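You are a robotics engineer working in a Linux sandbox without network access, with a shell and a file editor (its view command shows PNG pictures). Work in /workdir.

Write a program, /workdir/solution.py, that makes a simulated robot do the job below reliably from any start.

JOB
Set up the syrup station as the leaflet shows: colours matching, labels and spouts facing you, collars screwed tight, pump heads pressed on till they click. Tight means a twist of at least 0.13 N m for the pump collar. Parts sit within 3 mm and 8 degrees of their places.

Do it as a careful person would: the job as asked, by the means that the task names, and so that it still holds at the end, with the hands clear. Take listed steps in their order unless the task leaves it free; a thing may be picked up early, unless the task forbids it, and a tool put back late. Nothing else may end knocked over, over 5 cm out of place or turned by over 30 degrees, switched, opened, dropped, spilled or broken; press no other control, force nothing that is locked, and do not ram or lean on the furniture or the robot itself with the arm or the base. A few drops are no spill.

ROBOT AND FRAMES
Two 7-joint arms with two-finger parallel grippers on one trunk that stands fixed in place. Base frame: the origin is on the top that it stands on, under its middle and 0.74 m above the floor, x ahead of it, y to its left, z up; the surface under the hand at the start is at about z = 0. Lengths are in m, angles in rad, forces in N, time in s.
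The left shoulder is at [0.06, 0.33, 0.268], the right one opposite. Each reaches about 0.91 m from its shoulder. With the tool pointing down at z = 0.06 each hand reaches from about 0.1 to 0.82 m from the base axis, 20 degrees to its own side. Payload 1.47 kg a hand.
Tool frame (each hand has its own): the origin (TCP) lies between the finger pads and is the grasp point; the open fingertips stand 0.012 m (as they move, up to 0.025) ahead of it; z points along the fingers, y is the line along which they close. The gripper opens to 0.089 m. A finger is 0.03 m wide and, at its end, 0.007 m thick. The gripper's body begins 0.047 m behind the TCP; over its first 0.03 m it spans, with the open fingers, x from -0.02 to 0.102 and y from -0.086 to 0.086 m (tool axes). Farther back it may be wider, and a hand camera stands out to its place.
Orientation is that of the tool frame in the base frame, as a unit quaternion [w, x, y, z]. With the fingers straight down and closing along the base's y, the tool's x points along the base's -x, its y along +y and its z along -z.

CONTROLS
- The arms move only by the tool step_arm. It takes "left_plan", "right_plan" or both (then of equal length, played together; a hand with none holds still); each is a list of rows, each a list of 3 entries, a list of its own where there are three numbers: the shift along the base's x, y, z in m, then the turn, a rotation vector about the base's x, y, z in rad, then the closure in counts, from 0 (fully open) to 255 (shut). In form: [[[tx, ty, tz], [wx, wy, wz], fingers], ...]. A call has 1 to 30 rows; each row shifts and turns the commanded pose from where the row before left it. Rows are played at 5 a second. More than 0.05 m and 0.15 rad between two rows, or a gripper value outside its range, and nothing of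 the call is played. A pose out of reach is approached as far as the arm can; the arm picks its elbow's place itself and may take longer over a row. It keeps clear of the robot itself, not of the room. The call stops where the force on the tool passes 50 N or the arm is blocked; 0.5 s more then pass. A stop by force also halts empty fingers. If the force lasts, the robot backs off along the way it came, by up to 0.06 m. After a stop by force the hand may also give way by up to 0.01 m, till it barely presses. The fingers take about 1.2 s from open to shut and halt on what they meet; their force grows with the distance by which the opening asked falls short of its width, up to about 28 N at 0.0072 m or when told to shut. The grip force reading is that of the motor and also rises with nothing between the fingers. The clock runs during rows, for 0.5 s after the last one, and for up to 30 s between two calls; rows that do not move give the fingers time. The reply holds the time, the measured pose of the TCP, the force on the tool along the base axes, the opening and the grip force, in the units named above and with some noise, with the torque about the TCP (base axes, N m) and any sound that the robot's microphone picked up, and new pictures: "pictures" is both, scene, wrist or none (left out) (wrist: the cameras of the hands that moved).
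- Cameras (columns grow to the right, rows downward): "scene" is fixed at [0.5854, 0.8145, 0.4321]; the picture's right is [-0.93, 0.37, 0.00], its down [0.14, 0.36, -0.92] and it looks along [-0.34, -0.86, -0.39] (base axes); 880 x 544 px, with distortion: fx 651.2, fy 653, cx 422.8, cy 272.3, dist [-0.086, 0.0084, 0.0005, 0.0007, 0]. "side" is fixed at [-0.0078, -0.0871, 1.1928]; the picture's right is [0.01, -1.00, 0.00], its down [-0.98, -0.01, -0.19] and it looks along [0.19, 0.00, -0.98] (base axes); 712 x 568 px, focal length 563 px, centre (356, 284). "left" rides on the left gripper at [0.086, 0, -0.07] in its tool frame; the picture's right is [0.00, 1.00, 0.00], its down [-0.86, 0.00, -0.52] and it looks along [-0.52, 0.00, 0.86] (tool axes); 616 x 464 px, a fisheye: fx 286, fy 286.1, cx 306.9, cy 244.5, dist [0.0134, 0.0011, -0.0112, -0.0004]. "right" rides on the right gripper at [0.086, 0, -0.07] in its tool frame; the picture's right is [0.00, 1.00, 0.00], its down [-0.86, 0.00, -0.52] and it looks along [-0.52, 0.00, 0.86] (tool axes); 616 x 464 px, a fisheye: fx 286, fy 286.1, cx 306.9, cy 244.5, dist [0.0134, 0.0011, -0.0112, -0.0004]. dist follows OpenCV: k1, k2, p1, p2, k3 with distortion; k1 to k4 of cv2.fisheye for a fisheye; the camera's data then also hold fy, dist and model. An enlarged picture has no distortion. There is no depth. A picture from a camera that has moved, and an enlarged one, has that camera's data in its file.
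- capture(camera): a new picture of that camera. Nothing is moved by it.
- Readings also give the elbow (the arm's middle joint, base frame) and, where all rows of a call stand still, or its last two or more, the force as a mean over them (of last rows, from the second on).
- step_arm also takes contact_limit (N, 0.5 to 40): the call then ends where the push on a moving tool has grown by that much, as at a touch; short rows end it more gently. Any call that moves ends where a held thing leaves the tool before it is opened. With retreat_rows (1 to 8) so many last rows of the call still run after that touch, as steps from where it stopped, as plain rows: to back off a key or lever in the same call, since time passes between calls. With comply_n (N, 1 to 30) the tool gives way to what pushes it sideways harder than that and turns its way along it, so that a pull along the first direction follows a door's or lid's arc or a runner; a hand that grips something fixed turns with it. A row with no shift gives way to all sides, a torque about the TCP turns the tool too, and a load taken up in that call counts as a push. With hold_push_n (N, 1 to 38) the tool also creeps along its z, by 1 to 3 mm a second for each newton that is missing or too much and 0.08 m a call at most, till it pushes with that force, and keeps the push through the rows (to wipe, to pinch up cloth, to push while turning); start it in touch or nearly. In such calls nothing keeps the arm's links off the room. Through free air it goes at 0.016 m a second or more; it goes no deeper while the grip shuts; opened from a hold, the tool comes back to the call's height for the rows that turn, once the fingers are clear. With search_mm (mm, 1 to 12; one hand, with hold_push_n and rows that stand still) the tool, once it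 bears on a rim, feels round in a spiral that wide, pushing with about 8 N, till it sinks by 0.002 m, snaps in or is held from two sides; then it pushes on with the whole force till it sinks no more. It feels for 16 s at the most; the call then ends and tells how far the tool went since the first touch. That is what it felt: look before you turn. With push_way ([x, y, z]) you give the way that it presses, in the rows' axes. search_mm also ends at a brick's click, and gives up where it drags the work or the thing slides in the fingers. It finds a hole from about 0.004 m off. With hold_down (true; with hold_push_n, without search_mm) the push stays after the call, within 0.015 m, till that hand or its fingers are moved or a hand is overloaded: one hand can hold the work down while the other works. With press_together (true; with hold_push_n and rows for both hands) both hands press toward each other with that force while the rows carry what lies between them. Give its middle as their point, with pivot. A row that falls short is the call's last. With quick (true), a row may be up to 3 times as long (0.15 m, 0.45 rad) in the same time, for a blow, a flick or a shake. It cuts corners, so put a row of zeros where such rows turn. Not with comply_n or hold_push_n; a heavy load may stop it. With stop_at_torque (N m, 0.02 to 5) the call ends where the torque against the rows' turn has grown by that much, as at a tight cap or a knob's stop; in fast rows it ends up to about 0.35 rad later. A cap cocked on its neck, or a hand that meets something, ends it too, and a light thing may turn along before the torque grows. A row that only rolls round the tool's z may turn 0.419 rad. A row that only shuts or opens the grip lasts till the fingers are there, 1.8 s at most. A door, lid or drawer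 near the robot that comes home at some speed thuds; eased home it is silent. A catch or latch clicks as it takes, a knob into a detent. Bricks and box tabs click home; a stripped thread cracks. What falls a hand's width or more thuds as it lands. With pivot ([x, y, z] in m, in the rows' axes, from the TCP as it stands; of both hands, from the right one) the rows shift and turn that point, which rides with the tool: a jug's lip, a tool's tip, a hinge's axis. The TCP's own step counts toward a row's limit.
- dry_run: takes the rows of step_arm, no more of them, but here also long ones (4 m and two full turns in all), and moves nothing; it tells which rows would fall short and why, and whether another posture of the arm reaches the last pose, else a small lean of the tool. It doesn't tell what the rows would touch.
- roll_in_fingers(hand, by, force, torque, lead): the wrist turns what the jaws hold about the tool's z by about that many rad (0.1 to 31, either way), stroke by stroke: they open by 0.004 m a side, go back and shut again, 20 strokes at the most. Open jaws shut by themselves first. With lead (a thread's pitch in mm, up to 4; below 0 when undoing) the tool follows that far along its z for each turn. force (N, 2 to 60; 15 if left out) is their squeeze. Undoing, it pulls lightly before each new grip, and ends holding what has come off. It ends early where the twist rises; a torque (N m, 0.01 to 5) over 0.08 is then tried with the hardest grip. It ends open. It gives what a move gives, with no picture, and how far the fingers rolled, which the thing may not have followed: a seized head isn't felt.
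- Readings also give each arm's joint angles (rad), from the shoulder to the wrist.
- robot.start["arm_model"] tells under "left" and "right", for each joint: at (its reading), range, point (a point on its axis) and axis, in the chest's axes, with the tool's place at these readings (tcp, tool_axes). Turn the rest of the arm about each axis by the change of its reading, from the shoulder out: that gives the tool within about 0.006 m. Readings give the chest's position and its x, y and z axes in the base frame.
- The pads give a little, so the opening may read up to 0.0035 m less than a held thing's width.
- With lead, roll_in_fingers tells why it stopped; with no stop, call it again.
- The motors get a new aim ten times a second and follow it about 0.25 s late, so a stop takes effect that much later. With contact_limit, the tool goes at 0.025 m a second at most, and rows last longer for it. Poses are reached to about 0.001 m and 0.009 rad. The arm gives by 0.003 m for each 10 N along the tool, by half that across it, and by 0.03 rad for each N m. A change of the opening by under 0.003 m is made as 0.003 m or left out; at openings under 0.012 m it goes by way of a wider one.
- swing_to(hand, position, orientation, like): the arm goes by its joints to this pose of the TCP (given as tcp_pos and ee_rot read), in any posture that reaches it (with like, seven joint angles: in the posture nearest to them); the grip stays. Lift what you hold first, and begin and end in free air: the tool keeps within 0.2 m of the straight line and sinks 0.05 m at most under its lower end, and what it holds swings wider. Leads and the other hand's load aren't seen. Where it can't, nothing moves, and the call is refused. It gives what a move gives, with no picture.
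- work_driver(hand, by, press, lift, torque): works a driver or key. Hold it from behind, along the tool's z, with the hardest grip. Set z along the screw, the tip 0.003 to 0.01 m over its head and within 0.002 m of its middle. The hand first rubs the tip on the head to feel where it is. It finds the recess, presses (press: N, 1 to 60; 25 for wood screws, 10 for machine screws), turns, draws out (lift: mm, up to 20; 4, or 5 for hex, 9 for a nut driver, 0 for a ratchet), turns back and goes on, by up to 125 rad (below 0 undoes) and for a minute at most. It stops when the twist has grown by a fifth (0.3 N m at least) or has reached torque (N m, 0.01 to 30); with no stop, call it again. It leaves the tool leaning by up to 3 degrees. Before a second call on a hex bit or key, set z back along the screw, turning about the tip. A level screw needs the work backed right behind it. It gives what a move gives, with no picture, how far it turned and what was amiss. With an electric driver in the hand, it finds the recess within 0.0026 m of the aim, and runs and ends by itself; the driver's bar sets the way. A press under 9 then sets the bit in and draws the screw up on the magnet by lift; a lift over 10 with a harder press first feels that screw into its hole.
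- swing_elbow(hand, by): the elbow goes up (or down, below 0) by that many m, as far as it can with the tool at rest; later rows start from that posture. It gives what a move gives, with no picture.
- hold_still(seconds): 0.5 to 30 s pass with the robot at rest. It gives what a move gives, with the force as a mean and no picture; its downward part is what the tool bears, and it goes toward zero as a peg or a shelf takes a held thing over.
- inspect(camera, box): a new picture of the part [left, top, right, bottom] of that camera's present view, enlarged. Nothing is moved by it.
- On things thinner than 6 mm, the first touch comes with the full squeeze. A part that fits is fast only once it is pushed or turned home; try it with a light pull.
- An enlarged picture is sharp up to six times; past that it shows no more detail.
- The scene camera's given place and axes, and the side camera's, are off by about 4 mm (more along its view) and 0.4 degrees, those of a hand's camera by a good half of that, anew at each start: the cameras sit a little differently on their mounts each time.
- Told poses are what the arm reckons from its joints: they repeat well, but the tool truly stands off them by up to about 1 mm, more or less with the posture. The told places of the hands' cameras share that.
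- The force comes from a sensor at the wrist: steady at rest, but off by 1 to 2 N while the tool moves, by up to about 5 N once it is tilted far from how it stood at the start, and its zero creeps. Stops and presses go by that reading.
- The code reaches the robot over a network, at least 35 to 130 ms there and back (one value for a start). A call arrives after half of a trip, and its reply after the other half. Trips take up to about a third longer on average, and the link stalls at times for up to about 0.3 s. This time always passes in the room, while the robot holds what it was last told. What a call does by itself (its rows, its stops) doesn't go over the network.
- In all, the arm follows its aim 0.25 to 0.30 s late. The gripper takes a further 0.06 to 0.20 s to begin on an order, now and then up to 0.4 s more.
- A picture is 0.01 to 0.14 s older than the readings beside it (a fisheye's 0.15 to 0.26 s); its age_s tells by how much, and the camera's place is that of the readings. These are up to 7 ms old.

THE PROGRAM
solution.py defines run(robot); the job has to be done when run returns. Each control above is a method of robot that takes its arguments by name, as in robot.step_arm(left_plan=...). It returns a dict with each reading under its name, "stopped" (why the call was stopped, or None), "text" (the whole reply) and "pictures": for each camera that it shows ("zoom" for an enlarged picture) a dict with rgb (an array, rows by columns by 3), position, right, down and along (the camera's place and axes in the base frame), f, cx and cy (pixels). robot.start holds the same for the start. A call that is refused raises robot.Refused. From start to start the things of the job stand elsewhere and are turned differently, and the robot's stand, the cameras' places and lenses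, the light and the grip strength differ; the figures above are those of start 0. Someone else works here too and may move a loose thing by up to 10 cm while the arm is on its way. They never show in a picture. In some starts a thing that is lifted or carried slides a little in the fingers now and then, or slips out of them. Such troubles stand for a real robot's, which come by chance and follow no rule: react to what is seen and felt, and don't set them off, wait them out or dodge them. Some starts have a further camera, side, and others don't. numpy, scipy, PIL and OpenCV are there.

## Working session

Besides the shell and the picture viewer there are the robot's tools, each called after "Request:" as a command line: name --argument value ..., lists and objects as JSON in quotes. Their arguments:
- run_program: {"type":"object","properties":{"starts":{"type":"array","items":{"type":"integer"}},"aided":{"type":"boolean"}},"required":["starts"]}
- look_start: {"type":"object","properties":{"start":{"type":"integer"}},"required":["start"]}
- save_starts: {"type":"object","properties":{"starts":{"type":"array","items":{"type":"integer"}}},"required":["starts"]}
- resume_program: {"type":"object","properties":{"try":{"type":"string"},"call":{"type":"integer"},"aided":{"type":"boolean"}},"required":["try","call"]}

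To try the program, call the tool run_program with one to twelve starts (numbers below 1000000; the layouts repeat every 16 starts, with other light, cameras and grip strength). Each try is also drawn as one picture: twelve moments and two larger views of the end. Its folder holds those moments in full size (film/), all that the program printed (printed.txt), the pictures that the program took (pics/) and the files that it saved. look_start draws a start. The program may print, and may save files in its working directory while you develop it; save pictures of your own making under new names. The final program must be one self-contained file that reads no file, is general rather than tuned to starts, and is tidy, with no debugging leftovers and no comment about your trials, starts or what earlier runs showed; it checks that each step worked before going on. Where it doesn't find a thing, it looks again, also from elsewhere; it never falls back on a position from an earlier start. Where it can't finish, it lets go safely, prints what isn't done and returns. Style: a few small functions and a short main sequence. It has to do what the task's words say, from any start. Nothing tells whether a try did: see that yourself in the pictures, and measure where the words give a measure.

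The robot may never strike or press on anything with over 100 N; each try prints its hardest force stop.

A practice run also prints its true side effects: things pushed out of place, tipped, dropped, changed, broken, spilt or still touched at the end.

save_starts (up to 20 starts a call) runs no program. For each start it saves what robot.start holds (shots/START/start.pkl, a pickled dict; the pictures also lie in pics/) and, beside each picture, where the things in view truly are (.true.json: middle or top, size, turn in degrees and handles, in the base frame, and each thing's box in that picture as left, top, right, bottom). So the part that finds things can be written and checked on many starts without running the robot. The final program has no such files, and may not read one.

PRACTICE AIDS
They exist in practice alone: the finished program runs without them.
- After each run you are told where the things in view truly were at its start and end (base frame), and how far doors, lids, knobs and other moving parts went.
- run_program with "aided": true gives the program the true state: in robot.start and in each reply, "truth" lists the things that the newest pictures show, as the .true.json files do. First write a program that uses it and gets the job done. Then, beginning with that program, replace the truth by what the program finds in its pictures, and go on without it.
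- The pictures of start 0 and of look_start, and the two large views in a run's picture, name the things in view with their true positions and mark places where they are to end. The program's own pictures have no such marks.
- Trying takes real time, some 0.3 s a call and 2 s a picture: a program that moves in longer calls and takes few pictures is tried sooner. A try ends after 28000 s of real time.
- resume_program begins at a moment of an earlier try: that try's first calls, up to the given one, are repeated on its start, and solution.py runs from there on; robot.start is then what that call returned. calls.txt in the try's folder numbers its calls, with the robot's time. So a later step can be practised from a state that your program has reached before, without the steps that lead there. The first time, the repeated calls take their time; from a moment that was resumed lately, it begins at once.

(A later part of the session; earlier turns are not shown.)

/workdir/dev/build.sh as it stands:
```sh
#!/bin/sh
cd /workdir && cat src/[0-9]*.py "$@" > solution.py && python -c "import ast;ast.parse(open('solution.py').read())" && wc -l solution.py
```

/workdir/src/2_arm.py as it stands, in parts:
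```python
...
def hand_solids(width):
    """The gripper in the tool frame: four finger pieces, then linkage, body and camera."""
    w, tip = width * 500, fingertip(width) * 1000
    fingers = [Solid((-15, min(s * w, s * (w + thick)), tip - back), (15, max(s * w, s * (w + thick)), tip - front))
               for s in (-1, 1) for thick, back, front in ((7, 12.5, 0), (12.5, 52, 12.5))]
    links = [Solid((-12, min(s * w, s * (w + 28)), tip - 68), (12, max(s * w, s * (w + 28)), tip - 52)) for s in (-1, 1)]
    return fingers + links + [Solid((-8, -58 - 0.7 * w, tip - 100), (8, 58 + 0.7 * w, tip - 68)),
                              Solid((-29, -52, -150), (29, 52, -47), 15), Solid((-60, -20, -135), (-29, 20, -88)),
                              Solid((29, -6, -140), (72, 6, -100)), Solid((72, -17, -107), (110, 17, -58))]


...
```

```bash
. /workdir/dev/env; cd /workdir; sed -i 's/Solid((-8, -58 - 0.7 \* w, tip - 100), (8, 58 + 0.7 \* w, tip - 68))/Solid((-8, -55 - 0.7 * w, tip - 100), (8, 55 + 0.7 * w, tip - 68))/' src/2_arm.py; dev/build.sh; grep -hE "dry_run stopped|out of reach" runs/0[2-4]*/log.txt | grep -v "^\[1[5-9].*039" | wc -l; grep -E "dry_run stopped" runs/0{28,29,32,34,36,40}*/log.txt | sed -E 's/runs.//; s/.log.txt//; s/dry_run stopped: None heard: None \[\] //; s/hand would fall short//; s/the arm would meet //; s/ and 0.0 rad//; s/of the arm reaches the last pose//; s/ [0-9]+s\]/]/' | cut -c1-170 | awk -F: '{c[$1]++; if(c[$1]<=7)print}'; grep -n -A8 "^\[855" runs/040_start109/log.txt | head -12 | cut -c1-220
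```

```text
1770 solution.py
106
029_start13:[767] right : row 6 (row 6: the robot's body; short by 0.015 m; no clear posture reaches the last pose from here; it does with the tool turned by [0.175, -0.1
029_start13:[839] left : row 7, 8, 9 (row 7: the robot's body; short by 0.022 m; no clear posture reaches the last pose from here; it does with the tool turned by [-0.14,
029_start13:[849] right : row 7, 8, 9 (row 7: the robot's body; short by 0.021 m; no clear posture reaches the last pose from here; it does with the tool turned by [0.017
029_start13:[927] left : row 7, 8, 9 (row 7: the robot's body; short by 0.021 m; no clear posture reaches the last pose from here; it does with the tool turned by [-0.14,
029_start13:[936] right : row 7 (row 7: the robot's body; short by 0.021 m; no clear posture reaches the last pose from here; it does with the tool turned by [0.017, -0.2
029_start13:[939] right : row 7 (row 7: the robot's body; short by 0.021 m; no clear posture reaches the last pose from here; it does with the tool turned by [0.017, -0.2
029_start13:[948] left : row 7, 8, 9 (row 7: the robot's body; short by 0.021 m; no clear posture reaches the last pose from here; it does with the tool turned by [-0.14,
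032_start33:[854] right : row 7 (row 7: the robot's body; short by 0.012 m; no clear posture reaches the last pose from here; it does with the tool turned by [-0.244, 0.0
032_start33:[863] left : row 8, 9 (row 8: the robot's body; short by 0.015 m; no clear posture reaches the last pose from here; it does with the tool turned by [-0.367, -
032_start33:[872] right : row 7 (row 7: the robot's body; short by 0.013 m; no clear posture reaches the last pose from here; it does with the tool turned by [-0.454, -0.
032_start33:[881] left : row 8, 9 (row 8: the robot's body; short by 0.015 m; no clear posture reaches the last pose from here; it does with the tool turned by [-0.367, -
032_start33:[890] right : row 7 (row 7: the robot's body; short by 0.013 m; no clear posture reaches the last pose from here; it does with the tool turned by [-0.367, -0.
032_start33:[899] left : row 8, 9 (row 8: the robot's body; short by 0.015 m; no clear posture reaches the last pose from here; it does with the tool turned by [-0.367, -
032_start33:[902] left : row 8 (row 8: the robot's body; short by 0.025 m; no clear posture reaches the last pose from here)
032_start34:[658] left : row 6, 7, 8 (row 6: the robot's body; short by 0.019 m; no clear posture reaches the last pose from here)
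032_start34:[668] right : row 6, 7, 8 (row 6: the robot's body; short by 0.021 m; no clear posture reaches the last pose from here)
032_start34:[678] left : row 6 (row 6: the robot's body; short by 0.019 m; no clear posture reaches the last pose from here)
032_start34:[688] right : row 6, 7, 8 (row 6: the robot's body; short by 0.021 m; no clear posture reaches the last pose from here)
032_start34:[698] left : row 6, 7, 8 (row 6: the robot's body; short by 0.02 m; no clear posture reaches the last pose from here)
032_start34:[708] right : row 6, 7, 8 (row 6: the robot's body; short by 0.021 m; no clear posture reaches the last pose from here)
032_start34:[718] left : row 6 (row 6: the robot's body; short by 0.011 m; no clear posture reaches the last pose from here; it does with the tool turned by [-0.367, -0.2
032_start35:[112] right : row 8 (row 8: the robot's body; short by 0.017 m; no clear posture reaches the last pose from here; it does with the tool turned by [0.0, 0.262,
032_start35:[115] right : row 7, 8 (row 7: the robot's body; short by 0.004 m; no clear posture reaches the last pose from here; it does with the tool turned by [0.0, 0.2
032_start45:[917] right : row 7 (row 7: the robot's body; short by 0.011 m; another posture )
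032_start45:[988] left : row 7, 8, 9 (row 7: the robot's body; short by 0.012 m; no clear posture reaches the last pose from here; it does with the tool turned by [0.14, 
032_start45:[998] right : row 7 (row 7: the robot's body; short by 0.016 m; no clear posture reaches the last pose from here; it does with the tool turned by [0.157, -0.1
032_start45:[1008] left : row 7 (row 7: the robot's body; short by 0.013 m; no clear posture reaches the last pose from here; it does with the tool turned by [0.14, -0.14
032_start45:[1041] right : row 7 (row 7: the robot's body; short by 0.01 m; another posture )
032_start45:[1149] right : row 7 (row 7: the robot's body; short by 0.016 m; no clear posture reaches the last pose from here; it does with the tool turned by [0.157, -0.
032_start45:[1159] left : row 7 (row 7: the robot's body; short by 0.013 m; no clear posture reaches the last pose from here; it does with the tool turned by [0.14, -0.14
034_start58:[1852] left : row 9 (row 9: the robot's body; short by 0.008 m; no clear posture reaches the last pose from here; it does with the tool turned by [0.0, 0.192,
040_start109:[728] right : row 7 (row 7: the robot's body; short by 0.004 m; another posture )
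040_start109:[823] left : row 8, 9 (row 8: the robot's body; short by 0.012 m; no clear posture reaches the last pose from here; it does with the tool turned by [0.14, -0
040_start109:[833] right : row 7 (row 7: the robot's body; short by 0.004 m; another posture )
040_start109:[842] left : row 8, 9 (row 8: the robot's body; short by 0.012 m; no clear posture reaches the last pose from here; it does with the tool turned by [0.14, -0
040_start109:[867] left : row 8, 9 (row 8: the robot's body; short by 0.014 m; no clear posture reaches the last pose from here; it does with the tool turned by [0.14, -0
314:[855 1470s] step_arm stopped: None heard: None [array([-0.3,  0.5, -0.4])] time: 1469.8
315-left_tcp_pos: [-0.3428, 0.4378, 0.5595]
316-left_ee_rot: [-0.003, 0.73, -0.683, 0.005]
317-left_contact_force: [0.5, -0.3, -0.1]
318-left_torque: [0.05, 0.01, 0.01]
319-left_gripper_width: 0.046
320-left_grip_force: 0.0
321-left_joint angles: [-2.817, 0.206, -0.093, 0.742, 0.023, 2.206, 1.885]
322-left_elbow: [-0.
323:[855 1470s] *** Trying again: the right hand was stopped on its way down
324-[857 1473s] ==== advance green head 12 cpu 116 rss 209
325-[857 1473s] go_over green head l c7.1 pitch40 sw0.0 sh5 at [109.9 231.7  42.4]
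```

```bash
. /workdir/dev/env; cd /workdir; wc -l src/*.py; ls bak
```

```text
  150 src/1_geometry.py
  177 src/2_arm.py
  146 src/3_things.py
  200 src/4_view.py
  188 src/5_scene.py
  291 src/6_finding.py
  190 src/7_plan.py
  346 src/8_handling.py
   82 src/9_main.py
 1770 total
src_020
src_024
src_028
src_029
src_032
src_034
src_036
src_040
```

```bash
. /workdir/dev/env; cd /workdir; cat src/1_*.py src/2_*.py src/3_*.py
```

```text
"""Sets up the syrup station: pan, grate, bottles, pumps, collars and heads, in the leaflet's order.

Poses are 4 x 4 matrices in the base frame. A part's own frame has its origin under its middle and,
once it is in its place, the rack's axes: x to the back, y to the left, z up.
"""
from collections import namedtuple
from contextlib import suppress
from functools import cache, cached_property
from itertools import islice, pairwise, product

import cv2
import numpy as np
from scipy.ndimage import gaussian_filter, maximum_filter
from scipy.sparse.csgraph import dijkstra
from scipy.spatial import ConvexHull
from scipy.spatial.transform import Rotation


class Failed(Exception):
    """A step did not work, but may be tried again."""


class Stuck(Exception):
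    """The job can't be finished."""


# ---------------------------------------------------------------- geometry

FAR = 0.045  # a gap that needs no closer look


def pose(x=0.0, y=0.0, z=0.0, yaw=0.0, pitch=0.0, roll=0.0):
    T = np.eye(4)
    if yaw or pitch or roll:
        T[:3, :3] = Rotation.from_euler("ZYX", [yaw, pitch, roll]).as_matrix()
    T[:3, 3] = x, y, z
    return T


def nudge(step):
    """The pose that shifts by step[:3] and turns by the rotation vector step[3:]."""
    T = np.eye(4)
    T[:3, :3] = Rotation.from_rotvec(step[3:]).as_matrix()
    T[:3, 3] = step[:3]
    return T


def downward(x, y, z, yaw, pitch=0.0):
    """A tool pose with the fingers down and the camera looking along yaw; pitch tips the fingers that way."""
    return pose(x, y, z, yaw, np.pi - pitch)


def raised(T, height):
    return pose(z=height) @ T


def heading(T):
    return np.arctan2(T[1, 0], T[0, 0])


def apply(T, points):
    return points @ np.swapaxes(T[..., :3, :3], -1, -2) + T[..., None, :3, 3]


inverse = np.linalg.inv
norm = np.linalg.norm


def misfit(A, B, distance, angle):
    """Whether two poses lie further apart than this."""
    return norm(A[:3, 3] - B[:3, 3]) > distance or Rotation.from_matrix(A[:3, :3].T @ B[:3, :3]).magnitude() > angle


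class Solid:
    """A box between two corners (mm) with its upright edges rounded off. Its profile gives heights and insets there."""

    def __init__(self, low, high, radius=0, at=np.eye(4), profile=None):
        self.low, self.high, self.radius, self.at = np.array(low, float), np.array(high, float), radius, at
        self.profile = profile or [(low[2], 0), (high[2], 0)]
        self.half = (self.high - self.low) / 2000
        self.frame = at @ pose(*(self.low + self.high) / 2000)
        self.bounds = self.frame[:3, 3] + np.outer([-1, 1], np.abs(self.frame[:3, :3]) @ self.half)

    def moved(self, T):
        return Solid(self.low, self.high, self.radius, T @ self.at, self.profile)

    def grown(self, margin):
        return Solid(self.low - margin, self.high + margin, self.radius, self.at)

    def local(self, points):
        return (points - self.frame[:3, 3]) @ self.frame[:3, :3]

    def distance(self, points):
        radius = self.radius / 1000
        x, y, z = np.moveaxis(np.abs(self.local(points)) - self.half + [radius, radius, 0], -1, 0)
        side = np.hypot(np.maximum(x, 0), np.maximum(y, 0)) + np.minimum(np.maximum(x, y), 0) - radius
        return np.hypot(np.maximum(side, 0), np.maximum(z, 0)) + np.minimum(np.maximum(side, z), 0)

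    def hides(self, points, eye):
        """Which of the points lie in or behind it, seen from the eye."""
        start = self.local(eye)
        ray = self.local(points) - start + 1e-12
        a, b = (-self.half - start) / ray, (self.half - start) / ray
        enter, leave = np.minimum(a, b).max(-1), np.maximum(a, b).min(-1)
        return (enter < leave) & (enter < 1) & (leave > 0)

    def ring(self, height, inset=0):
        """Points round it at this height (mm), anticlockwise and this far in from its sides."""
        radius = max(self.radius - inset, 0.01) / 1000
        angles = np.pi / 2 * (np.arange(4)[:, None] + np.linspace(0.02, 0.98, 12 if self.radius else 1)).ravel()
        ways = np.c_[np.cos(angles), np.sin(angles)]
        flat = np.sign(ways) * (self.half[:2] - inset / 1000 - radius) + radius * ways
        return apply(self.frame, np.c_[flat, np.full(len(flat), (height - self.low[2]) / 1000 - self.half[2])])

    def corners(self):
        return np.vstack([self.ring(*level) for level in self.profile])

    def skin(self, spacing=0.012):
        """Points spread over its surface."""
        axes = [np.linspace(-h, h, int(np.ceil(2 * h / spacing)) + 1) for h in self.half]
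        grid = np.array(list(product(*axes)))
        grid = grid[np.isclose(np.abs(grid), self.half).any(1)]
        core = np.clip(grid[:, :2], self.radius / 1000 - self.half[:2], self.half[:2] - self.radius / 1000)
        bulge = grid[:, :2] - core
        grid[:, :2] = core + bulge * np.minimum(1, self.radius / 1000 / (norm(bulge, axis=1, keepdims=True) + 1e-12))
        return apply(self.frame, grid)


def block(x, y, bottom, top, radius=0, at=np.eye(4), profile=None):
    return Solid((-x, -y, bottom), (x, y, top), radius, at, profile)


def cylinder(radius, bottom, top, at=np.eye(4), bevel=0):
    return block(radius, radius, bottom, top, radius, at, [(bottom, 0), (top - bevel, 0), (top, bevel)])


def gaps(clouds, solids, radii=0.0):
    """How far each cloud of points (or balls) keeps from each solid: a row for each cloud, FAR at most."""
    low, high = clouds.min(1) - np.max(radii) - FAR, clouds.max(1) + np.max(radii) + FAR
    bounds = np.array([solid.bounds for solid in solids])
    near = ((low[:, None] < bounds[:, 1]) & (high[:, None] > bounds[:, 0])).all(2)
    table = np.full(near.shape, FAR)
    for column in np.flatnonzero(near.any(0)):
        table[near[:, column], column] = (solids[column].distance(clouds[near[:, column]]) - radii).min(1)
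    return np.minimum(table, FAR)


def gap(points, solids):
    """The distance from each point to the nearest solid."""
    return np.min([solid.distance(points) for solid in solids], 0)


# ---------------------------------------------------------------- arms

OPEN = 0.0888
SHOULDERS = {"left": np.array([0.06, 0.33]), "right": np.array([0.06, -0.33])}
MAST = [cylinder(48, 0, 90), Solid((-90, -28, 88), (78, 28, 115)), cylinder(20, 0, 900, pose(z=0.1, pitch=-0.25))]
COLUMNS = [cylinder(*size, pose(*at)) for at in SHOULDERS.values() for size in ((64, 0, 9), (50, 0, 170), (62, 170, 330))]
PLUGS = [Solid((-95, -30, 0), (-40, 30, 60), 10, pose(*at)) for at in SHOULDERS.values()]
TRUNK = MAST + COLUMNS + PLUGS
# The robot keeps its hands this far from its columns.
BARRED = [solid.moved(pose(*at)) for at in SHOULDERS.values()
          for solid in (Solid((-92, -62, 0), (81, 62, 112), 62), cylinder(69, 112, 170), cylinder(76, 170, 330))]
# Balls that cover an arm: the joint that each lies by, two joint axes, how far it lies along these, and its radius (mm).
BALLS = np.array([(1, 1, 2, *ball) for ball in ((65, 0, 60), (70, 60, 55), (55, 120, 55), (0, 160, 60), (0, 230, 55))]
                 + [(3, 3, 4, *ball) for ball in ((0, 0, 80), (-65, 0, 55))]
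                 + [(5, 3, 4, *ball) for ball in ((-65, -290, 55), (-45, -240, 55), (0, -230, 55), (0, -175, 50))]
                 + [(5, 5, 4, *ball) for ball in ((-35, -125, 45), (-75, -70, 40), (-70, 0, 48), (0, 0, 52))]
                 + [(6, 5, 6, *ball) for ball in ((0, -115, 52), (0, -60, 48), (0, -10, 44))])


def fingertip(width):
    """How far the fingertips stand ahead of the TCP at this opening."""
    return np.interp(width, [0, 0.028, 0.052, 0.07, OPEN], [0.025, 0.0245, 0.022, 0.018, 0.012])


def hand_solids(width):
    """The gripper in the tool frame: four finger pieces, then linkage, body and camera."""
    w, tip = width * 500, fingertip(width) * 1000
    fingers = [Solid((-15, min(s * w, s * (w + thick)), tip - back), (15, max(s * w, s * (w + thick)), tip - front))
               for s in (-1, 1) for thick, back, front in ((7, 12.5, 0), (12.5, 52, 12.5))]
    links = [Solid((-12, min(s * w, s * (w + 28)), tip - 68), (12, max(s * w, s * (w + 28)), tip - 52)) for s in (-1, 1)]
    return fingers + links + [Solid((-8, -55 - 0.7 * w, tip - 100), (8, 55 + 0.7 * w, tip - 68)),
                              Solid((-29, -52, -150), (29, 52, -47), 15), Solid((-60, -20, -135), (-29, 20, -88)),
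                              Solid((29, -6, -140), (72, 6, -100)), Solid((72, -17, -107), (110, 17, -58))]


@cache
def hand_skin(width):
    return np.vstack([solid.skin(0.006 if index < 4 else 0.015) for index, solid in enumerate(hand_solids(width))])


class Arm:
    """One arm: its kinematics and its moves."""

    def __init__(self, robot, side):
        self.robot, self.side = robot, side
        model = {key: np.array(value) for key, value in robot.start["arm_model"][side].items()}
        self.zero, self.limits, self.axes = model["at"], model["range"], model["axis"]
        self.limits[5, 0] = 0  # the wrist is never bent backwards
        self.points = model["point"] + robot.start["chest position"]
        self.home = np.eye(4)
        self.home[:3] = np.c_[model["tool_axes"].T, model["tcp"] + robot.start["chest position"]]
        self.twists = np.zeros((7, 4, 4))
        self.twists[:, :3, :3] = np.cross(np.eye(3), self.axes[:, None])
        self.twists[:, :3, 3] = np.cross(self.points, self.axes)
        self.closure, self.way_out = 0, None
        self.load, self.rest, self.patience = None, None, 0  # what it holds, how that lay, and the setbacks it may have
        self.grasp = self.first_grasp = None  # the pose of the load in the tool frame: now, and when it was taken
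        self.read(robot.start)
        self.aim = self.tool
        self.lens = robot.start["pictures"][side]
        self.mount = inverse(self.tool) @ camera_pose(self.lens)
        self.mount_error = np.eye(4)

    def forward(self, joints):
        """Tool poses, joint places and joint axes for rows of joint angles."""
        T, places, axes = np.tile(np.eye(4), (len(joints), 1, 1)), [], []
        for twist, point, axis, angle in zip(self.twists, self.points, self.axes, (joints - self.zero).T):
            places.append(T[:, :3, :3] @ point + T[:, :3, 3])
            axes.append(T[:, :3, :3] @ axis)
            angle = angle[:, None, None]
            T = T @ (np.eye(4) + np.sin(angle) * twist + (1 - np.cos(angle)) * (twist @ twist))
        return T @ self.home, np.stack(places, 1), np.stack(axes, 1)

    def posture(self, tools, swivel):
        """Rough joint angles for these tool poses, with the elbow up and swung aside by the swivel."""
        joints = np.tile([0, 0, swivel, 1.9, 0, 1.2, 0], (len(tools), 1))
        x, y = (tools[:, :2, 3] - SHOULDERS[self.side]).T
        joints[:, 0] = np.arctan2(y, x) * np.sign(self.axes[0, 2]) - swivel
        turn = inverse(self.forward(joints)[0]) @ tools
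        roll = np.arctan2(turn[:, 1, 0] - turn[:, 0, 1], turn[:, 0, 0] + turn[:, 1, 1])
        joints[:, 6] = roll * np.sign(self.axes[6] @ self.home[:3, 2])
        return joints

    def solve(self, tools, joints):
        """Joint angles for tool poses, near the given ones, and how far they keep from their ends (-1: out of reach)."""
        joints = joints.copy()
        for _ in range(20):
            T, places, axes = self.forward(joints)
            error = np.c_[tools[:, :3, 3] - T[:, :3, 3], 0.15 * np.cross(T[:, :3, :3], tools[:, :3, :3], axis=1).sum(2)]
            J = np.concatenate([np.cross(axes, T[:, None, :3, 3] - places), 0.3 * axes], 2)
            J[:, 2] = 0
            step = (J @ np.linalg.solve(J.swapaxes(1, 2) @ J + 1e-4 * np.eye(6), error[..., None]))[..., 0]
            joints += step / np.maximum(1, np.abs(step).max(1, keepdims=True) / 0.4)
        joints[:, 6] = (joints[:, 6] + np.pi) % (2 * np.pi) - np.pi
        slack = np.minimum(joints - self.limits[:, 0], self.limits[:, 1] - joints)
        slack[:, 3] = np.minimum(slack[:, 3], joints[:, 3] - 0.55)  # the elbow is straight a little below this
        return joints, np.where(norm(error, axis=1) < 3e-4, slack.min(1), -1)

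    def balls(self, joints):
        """The centres of the balls that cover the links, for rows of joint angles."""
        _, places, axes = self.forward(joints)
        joint, across, along = BALLS[:, :3].T
        shifts = BALLS[:, 3:4] * axes[:, across] + BALLS[:, 4:5] * axes[:, along]
        return places[:, joint] + np.sign(self.axes[0, 2]) * shifts / 1000

    def links(self, joints, margin=0):
        return [block(radius, radius, -radius, radius, radius, pose(*point))
                for point, radius in zip(self.balls(joints[None])[0], BALLS[:, 5] + margin)]

    def body(self, joints, margin=0):
        tool = self.forward(joints[None])[0][0]
        return [solid.moved(tool).grown(margin / 2) for solid in hand_solids(self.width)] + self.links(joints, margin)

    def link_gaps(self, joints, obstacles):
        """How far the links keep from each obstacle, for rows of joint angles."""
        return gaps(self.balls(joints)[:, 4:], obstacles, BALLS[4:, 5] / 1000)

    def gaps(self, joints, skin, obstacles):
        """How far the links and these points on the tool keep from each obstacle, for rows of joint angles."""
        return np.minimum(gaps(apply(self.forward(joints)[0], skin), obstacles), self.link_gaps(joints, obstacles))

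    def read(self, reply):
        self.tool = np.eye(4)
        self.tool[:3, :3] = Rotation.from_quat(np.roll(reply[f"{self.side}_ee_rot"], -1)).as_matrix()
        self.tool[:3, 3] = reply[f"{self.side}_tcp_pos"]
        self.joints = np.array(reply[f"{self.side}_joint angles"])
        self.width = reply[f"{self.side}_gripper_width"]
        self.force = np.array(reply[f"{self.side}_contact_force"])
        if self.load:
            self.load.pose = self.tool @ self.grasp
        return reply

    def rows_between(self, start, target, step):
        shift = target[:3, 3] - start[:3, 3]
        spin = Rotation.from_matrix(target[:3, :3] @ start[:3, :3].T).as_rotvec()
        count = max(1, int(np.ceil(max(norm(shift), norm(spin) / 4) / step)))
        return [[(shift / count).tolist(), (spin / count).tolist(), self.closure]] * count

    def play(self, rows, **options):
        return self.read(self.robot.step_arm(**{f"{self.side}_plan": rows}, **options))

    def move(self, target, step=0.03, **options):
        """Goes straight to the pose, step metres a row. Tells whether it got there."""
        rows = self.rows_between(self.aim, target, step)
        for first in range(0, len(rows), 30):
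            reply = self.play(rows[first:first + 30], **options)
            if reply["stopped"] or "out of reach" in reply["text"]:
                self.aim = self.tool
                return False
        self.aim = target
        return True

    def swing(self, joints):
        target = self.forward(joints[None])[0][0]
        reply = self.read(self.robot.swing_to(
            hand=self.side, position=target[:3, 3].tolist(), like=joints.tolist(),
            orientation=np.roll(Rotation.from_matrix(target[:3, :3]).as_quat(), 1).tolist()))
        self.aim = self.tool if reply["stopped"] else target
        if reply["stopped"]:
            raise Failed(f"the {self.side} arm was stopped on its way: {reply['stopped']}")

    def jaws(self, width):
        self.closure = int(np.clip(round(255 * (1 - width / OPEN)), 0, 255))
        self.play([[[0, 0, 0], [0, 0, 0], self.closure]])

    def push(self, force, rows=1, step=np.zeros(3), **options):
        """Creeps down till the tool bears with this force, and shifts it by the step in each row."""
        reply = self.play([[step.tolist(), [0, 0, 0], self.closure]] * rows, hold_push_n=force, push_way=[0, 0, -1], **options)
        self.aim = self.tool
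        return reply

    def settle(self):
        self.read(self.robot.hold_still(seconds=0.5))


# ---------------------------------------------------------------- the things of the job

COLOURS = ("red", "green", "yellow")
POCKETS = [pose(0.0353, y, 0.010) for y in (0.088, 0, -0.088)]
RECESS = pose(-0.044, 0, 0.010)
LEAD = 0.003  # of a collar's thread
HOLDERS = [pose(0.0655, y, 0.100) for y in (0.075, 0, -0.075)]
SHAPES = {
    "rack": [block(78, 140, 0, 16), Solid((-8, -140, 0), (78, 140, 42))],
    "stand": [block(87.5, 110, 0, 10), Solid((47, -110, 10), (84, 110, 100))]
    + [cylinder(3, 10, 19, pose(-0.031, y)) for y in (-0.075, 0, 0.075)],
    "leaflet": [block(1, 210, 8, 306, at=pose(-0.101, pitch=0.524)),
                Solid((-50, -210, 0), (97, 210, 85)), Solid((2, -210, 0), (70, 210, 175))],
    "pan": [block(26, 120, 0, 2)] + [block(1.4, 120, 0, 15.7, at=pose(x)) for x in (-0.0245, 0.0245)]
    + [block(26, 1.4, 0, 15.7, at=pose(y=y)) for y in (-0.1185, 0.1185)],
    "grate": [block(22, 116, 15, 20)] + [block(2, 116, 0, 20, at=pose(x)) for x in (-0.02, 0.02)],
    "bottle": [block(28, 28, 0, 103.5, 8, profile=[(0, 2), (2.5, 0), (86, 0), (92, 2), (103.5, 14.5)]), cylinder(13.3, 103.5, 122)],
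    "pump": [cylinder(13.5, 0, 4), cylinder(9, 4, 18), cylinder(6.2, 18, 29), cylinder(4.5, 29, 39, bevel=1.3),
             cylinder(8.3, -39, 0), cylinder(3, -88, -39)],
    "collar": [cylinder(17.75, 0, 17, bevel=2.2)],
    "head": [cylinder(14, 14, 27, bevel=2), cylinder(7.5, 0, 14), cylinder(3.5, 12, 48, pose(z=0.0198, pitch=-np.pi / 2)),
             cylinder(3.5, 0, 12.5, pose(-0.048, 0, 0.0198, pitch=-2.39))],
}
OUTLINED = {"rack": 2, "stand": 2, "leaflet": 1, "pan": 0, "grate": 0, "bottle": 1, "pump": 6, "collar": 1, "head": 4}
HOLE = np.diag([1.0, -1, 1, 1])  # turns a rim inside out
UNDER = pose(roll=np.pi)  # puts a rim on the underside
RIMS = {
    "rack": [block(29.1, 29.1, 0, 32, at=pocket) for pocket in POCKETS] + [block(27, 121.6, 0, 6, at=RECESS), SHAPES["rack"][1]],
    "pan": [block(25.8, 119.8, 0, 15.7, 3), block(25.8, 119.8, -1, 0, 3, UNDER)],
    "grate": [block(22, 116, 0, 20), block(22, 116, -1, 0, at=UNDER)]
    + [block(18, 4, 0, 20, at=pose(y=y) @ HOLE) for y in (-0.106, -0.092, 0.092, 0.106)],
    "bottle": [cylinder(13.5, 0, 122), cylinder(9.2, 0, 122)] * 2,  # the lip counts double: the glass has faint edges
    "pump": SHAPES["pump"][:4],
    "collar": [cylinder(9.7, 0, 17), cylinder(14.5, -1, 0, UNDER)],
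    "head": [cylinder(12, 0, 27), cylinder(7.5, -1, 0, UNDER), cylinder(4.5, -1, 0, UNDER)],
}
ROUND, TRAYS = ("pump", "collar"), ("pan", "grate")
SYMMETRY = {"pan": 2, "grate": 2, "bottle": 4, "pump": 12, "collar": 12}
TONES = {"rack": "wood", "stand": "wood", "leaflet": "white", "pan": "cool", "grate": "cool", "pump": "white", "collar": "dark"}

# A hold: the part's width, the openings before and after, the fingertips' height on the part, the hand's turns,
# the places on it (ahead of and aside from its middle), how far above its final place the part is let go,
# and how much lower a leaning fingertip's corner may reach.
Hold = namedtuple("Hold", "width opening release tips yaws places spare sink", defaults=(range(0, 360, 30), [(0, 0)], 0, 0))
ABOUT_MIDDLE = [(0, 0), (-0.008, 0), (0.008, 0)]
ALONG = (-0.018, -0.045, -0.075, 0.03, 0.07)  # behind a tray's middle, the camera has its near end in view
HOLDS = {
    "pan": Hold(0.003, 0.024, 0.016, 0.0055, (90, 270), list(product(ALONG, (-0.0245, 0.0245))), 0.0055),
    "grate": Hold(0.044, 0.0525, 0.049, 0.009, (90, 270), list(product(ALONG, [0])), 0.0105),
    "bottle": Hold(0.056, 0.078, 0.064, 0.066, (0, 90, 180, 270)),
    "pump": Hold(0.018, 0.036, 0.028, 0.006),
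    "collar": Hold(0.0355, 0.054, 0.045, 0.0035, range(0, 360, 15), ABOUT_MIDDLE, 0.005),
    "head": Hold(0.028, 0.041, 0.038, 0.014, (0, 180, 15, 165, 195, 345, 30, 150, 210, 330), ABOUT_MIDDLE, 0.0095, 0.007),
}
# A way to rest: the part's pose over a point on the table, and the hold from above. Apart from the upright one,
# these holds leave room for the other hand to take the part over.
Rest = namedtuple("Rest", "pose hold")
OFF_MIDDLE = (90, 270), [(ahead, 0) for ahead in (-0.025, 0.025, -0.06, 0.06)]
TUMBLED = {
    "pan": [Rest(pose(z=0.0157) @ UNDER, Hold(0.052, 0.07, 0.066, 0.0035, *OFF_MIDDLE))],
    "grate": [Rest(pose(z=0.02) @ UNDER, Hold(0.044, 0.062, 0.058, 0.005, *OFF_MIDDLE))],
    "bottle": [Rest(pose(-0.046, 0, 0.028, pitch=np.pi / 2), Hold(0.056, 0.078, 0.07, 0.018, (0, 180)))],
    "pump": [Rest(pose(0.02, 0, 0.0135, pitch=1.45), Hold(0.0166, 0.036, 0.03, 0.0035, (0, 180)))],
    "collar": [Rest(pose(z=0.017) @ UNDER, Hold(0.0355, 0.054, 0.05, 0.005, places=ABOUT_MIDDLE)),
               Rest(pose(-0.0085, 0, 0.01775, pitch=np.pi / 2), Hold(0.0355, 0.054, 0.05, 0.008, (0, 180)))],
    "head": [Rest(pose(z=0.027) @ UNDER, Hold(0.015, 0.034, 0.03, 0.0175, places=ABOUT_MIDDLE))]
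    + [Rest(pose(0.034, 0.0198 * np.sin(side * roll), z, 0, pitch, side * roll), Hold(0.007, 0.028, 0.022, 0.003, (0, 180)))
       for z, pitch, roll in ((0.007, -0.145, 1.166), (0.014, -0.19, np.pi / 2)) for side in (1, -1)],
}
RESTS = {kind: [Rest(np.eye(4), HOLDS.get(kind)), *TUMBLED.get(kind, ())] for kind in SHAPES}
FACES = [0, np.pi / 2, np.pi, -np.pi / 2]


class Thing:
    """A thing of the job. A part belongs at the pose seat in the frame of its base."""

    def __init__(self, kind, base=None, seat=None, colour=None):
        self.kind, self.base, self.seat, self.colour = kind, base, seat, colour
        self.tone = colour or TONES[kind]
        self.pose, self.found, self.placed, self.done, self.setbacks = None, False, False, False, 0
        self.share = 0  # how much of its outline was found when it was last measured
        self.upset = False  # whether it may have fallen over
        self.faces = {}  # while a bottle's label is not known: for the turn of each face, the evidence that it bears it

    def __str__(self):
        return f"{self.colour} {self.kind}" if self.colour else self.kind

    def solids(self):
        return [] if self.pose is None else [solid.moved(self.pose) for solid in SHAPES[self.kind]]

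    def skin(self):
        return apply(self.pose, skin_of(self.kind))

    def goal(self):
        return pose(*(self.base.pose @ self.seat)[:3, 3], heading(self.bases()[-1].pose))

    def loose(self):
        """Its pose when it is in its place, but not yet made fast."""
        return raised(self.goal(), {"collar": 0.005, "head": 0.0045}.get(self.kind, 0))

    def bases(self):
        return [self.base, *self.base.bases()] if self.base else []

    def landmark(self):
        """The thing that is measured to tell where this one is: for a tray in its place, the rack."""
        return self.bases()[-1] if self.placed and self.kind in TRAYS else self

    def is_seat(self, T):
        """Whether the pose T lies at the part's place, however it is turned."""
        offset = T[:3, 3] - self.goal()[:3, 3] if self.base and self.base.found else np.ones(3)
        return norm(offset[:2]) < 0.012 and abs(offset[2]) < 0.012 and upright(T)

    def sits(self):
        """Whether the part is in its place and turned as it should be."""
        askew = min(abs(heading(inverse(self.goal() @ turn) @ self.pose)) for turn in turns(self.kind))
        return self.placed and (askew < 0.1 or self.kind in ROUND)


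def upright(T):
    return T[2, 2] > 0.7


def lying(T):
    return abs(T[2, 2]) < 0.5


def rest_of(kind, T):
    return max(RESTS[kind], key=lambda rest: rest.pose[2, :3] @ T[2, :3])


@cache
def skin_of(kind):
    return np.vstack([solid.skin() for solid in SHAPES[kind]])


def tray_ends(kind, points):
    """Which of these points of a part lie at the one end and which at the other, if it is a tray."""
    return (np.outer([1, -1], points[:, 1]) > 0.112) & (kind in TRAYS)


def turns(kind):
    """The turns about its upright axis that leave a part the same."""
    count = 1 if kind == "bottle" else SYMMETRY.get(kind, 1)
    return [pose(yaw=yaw) for yaw in np.arange(count) * 2 * np.pi / count]
```

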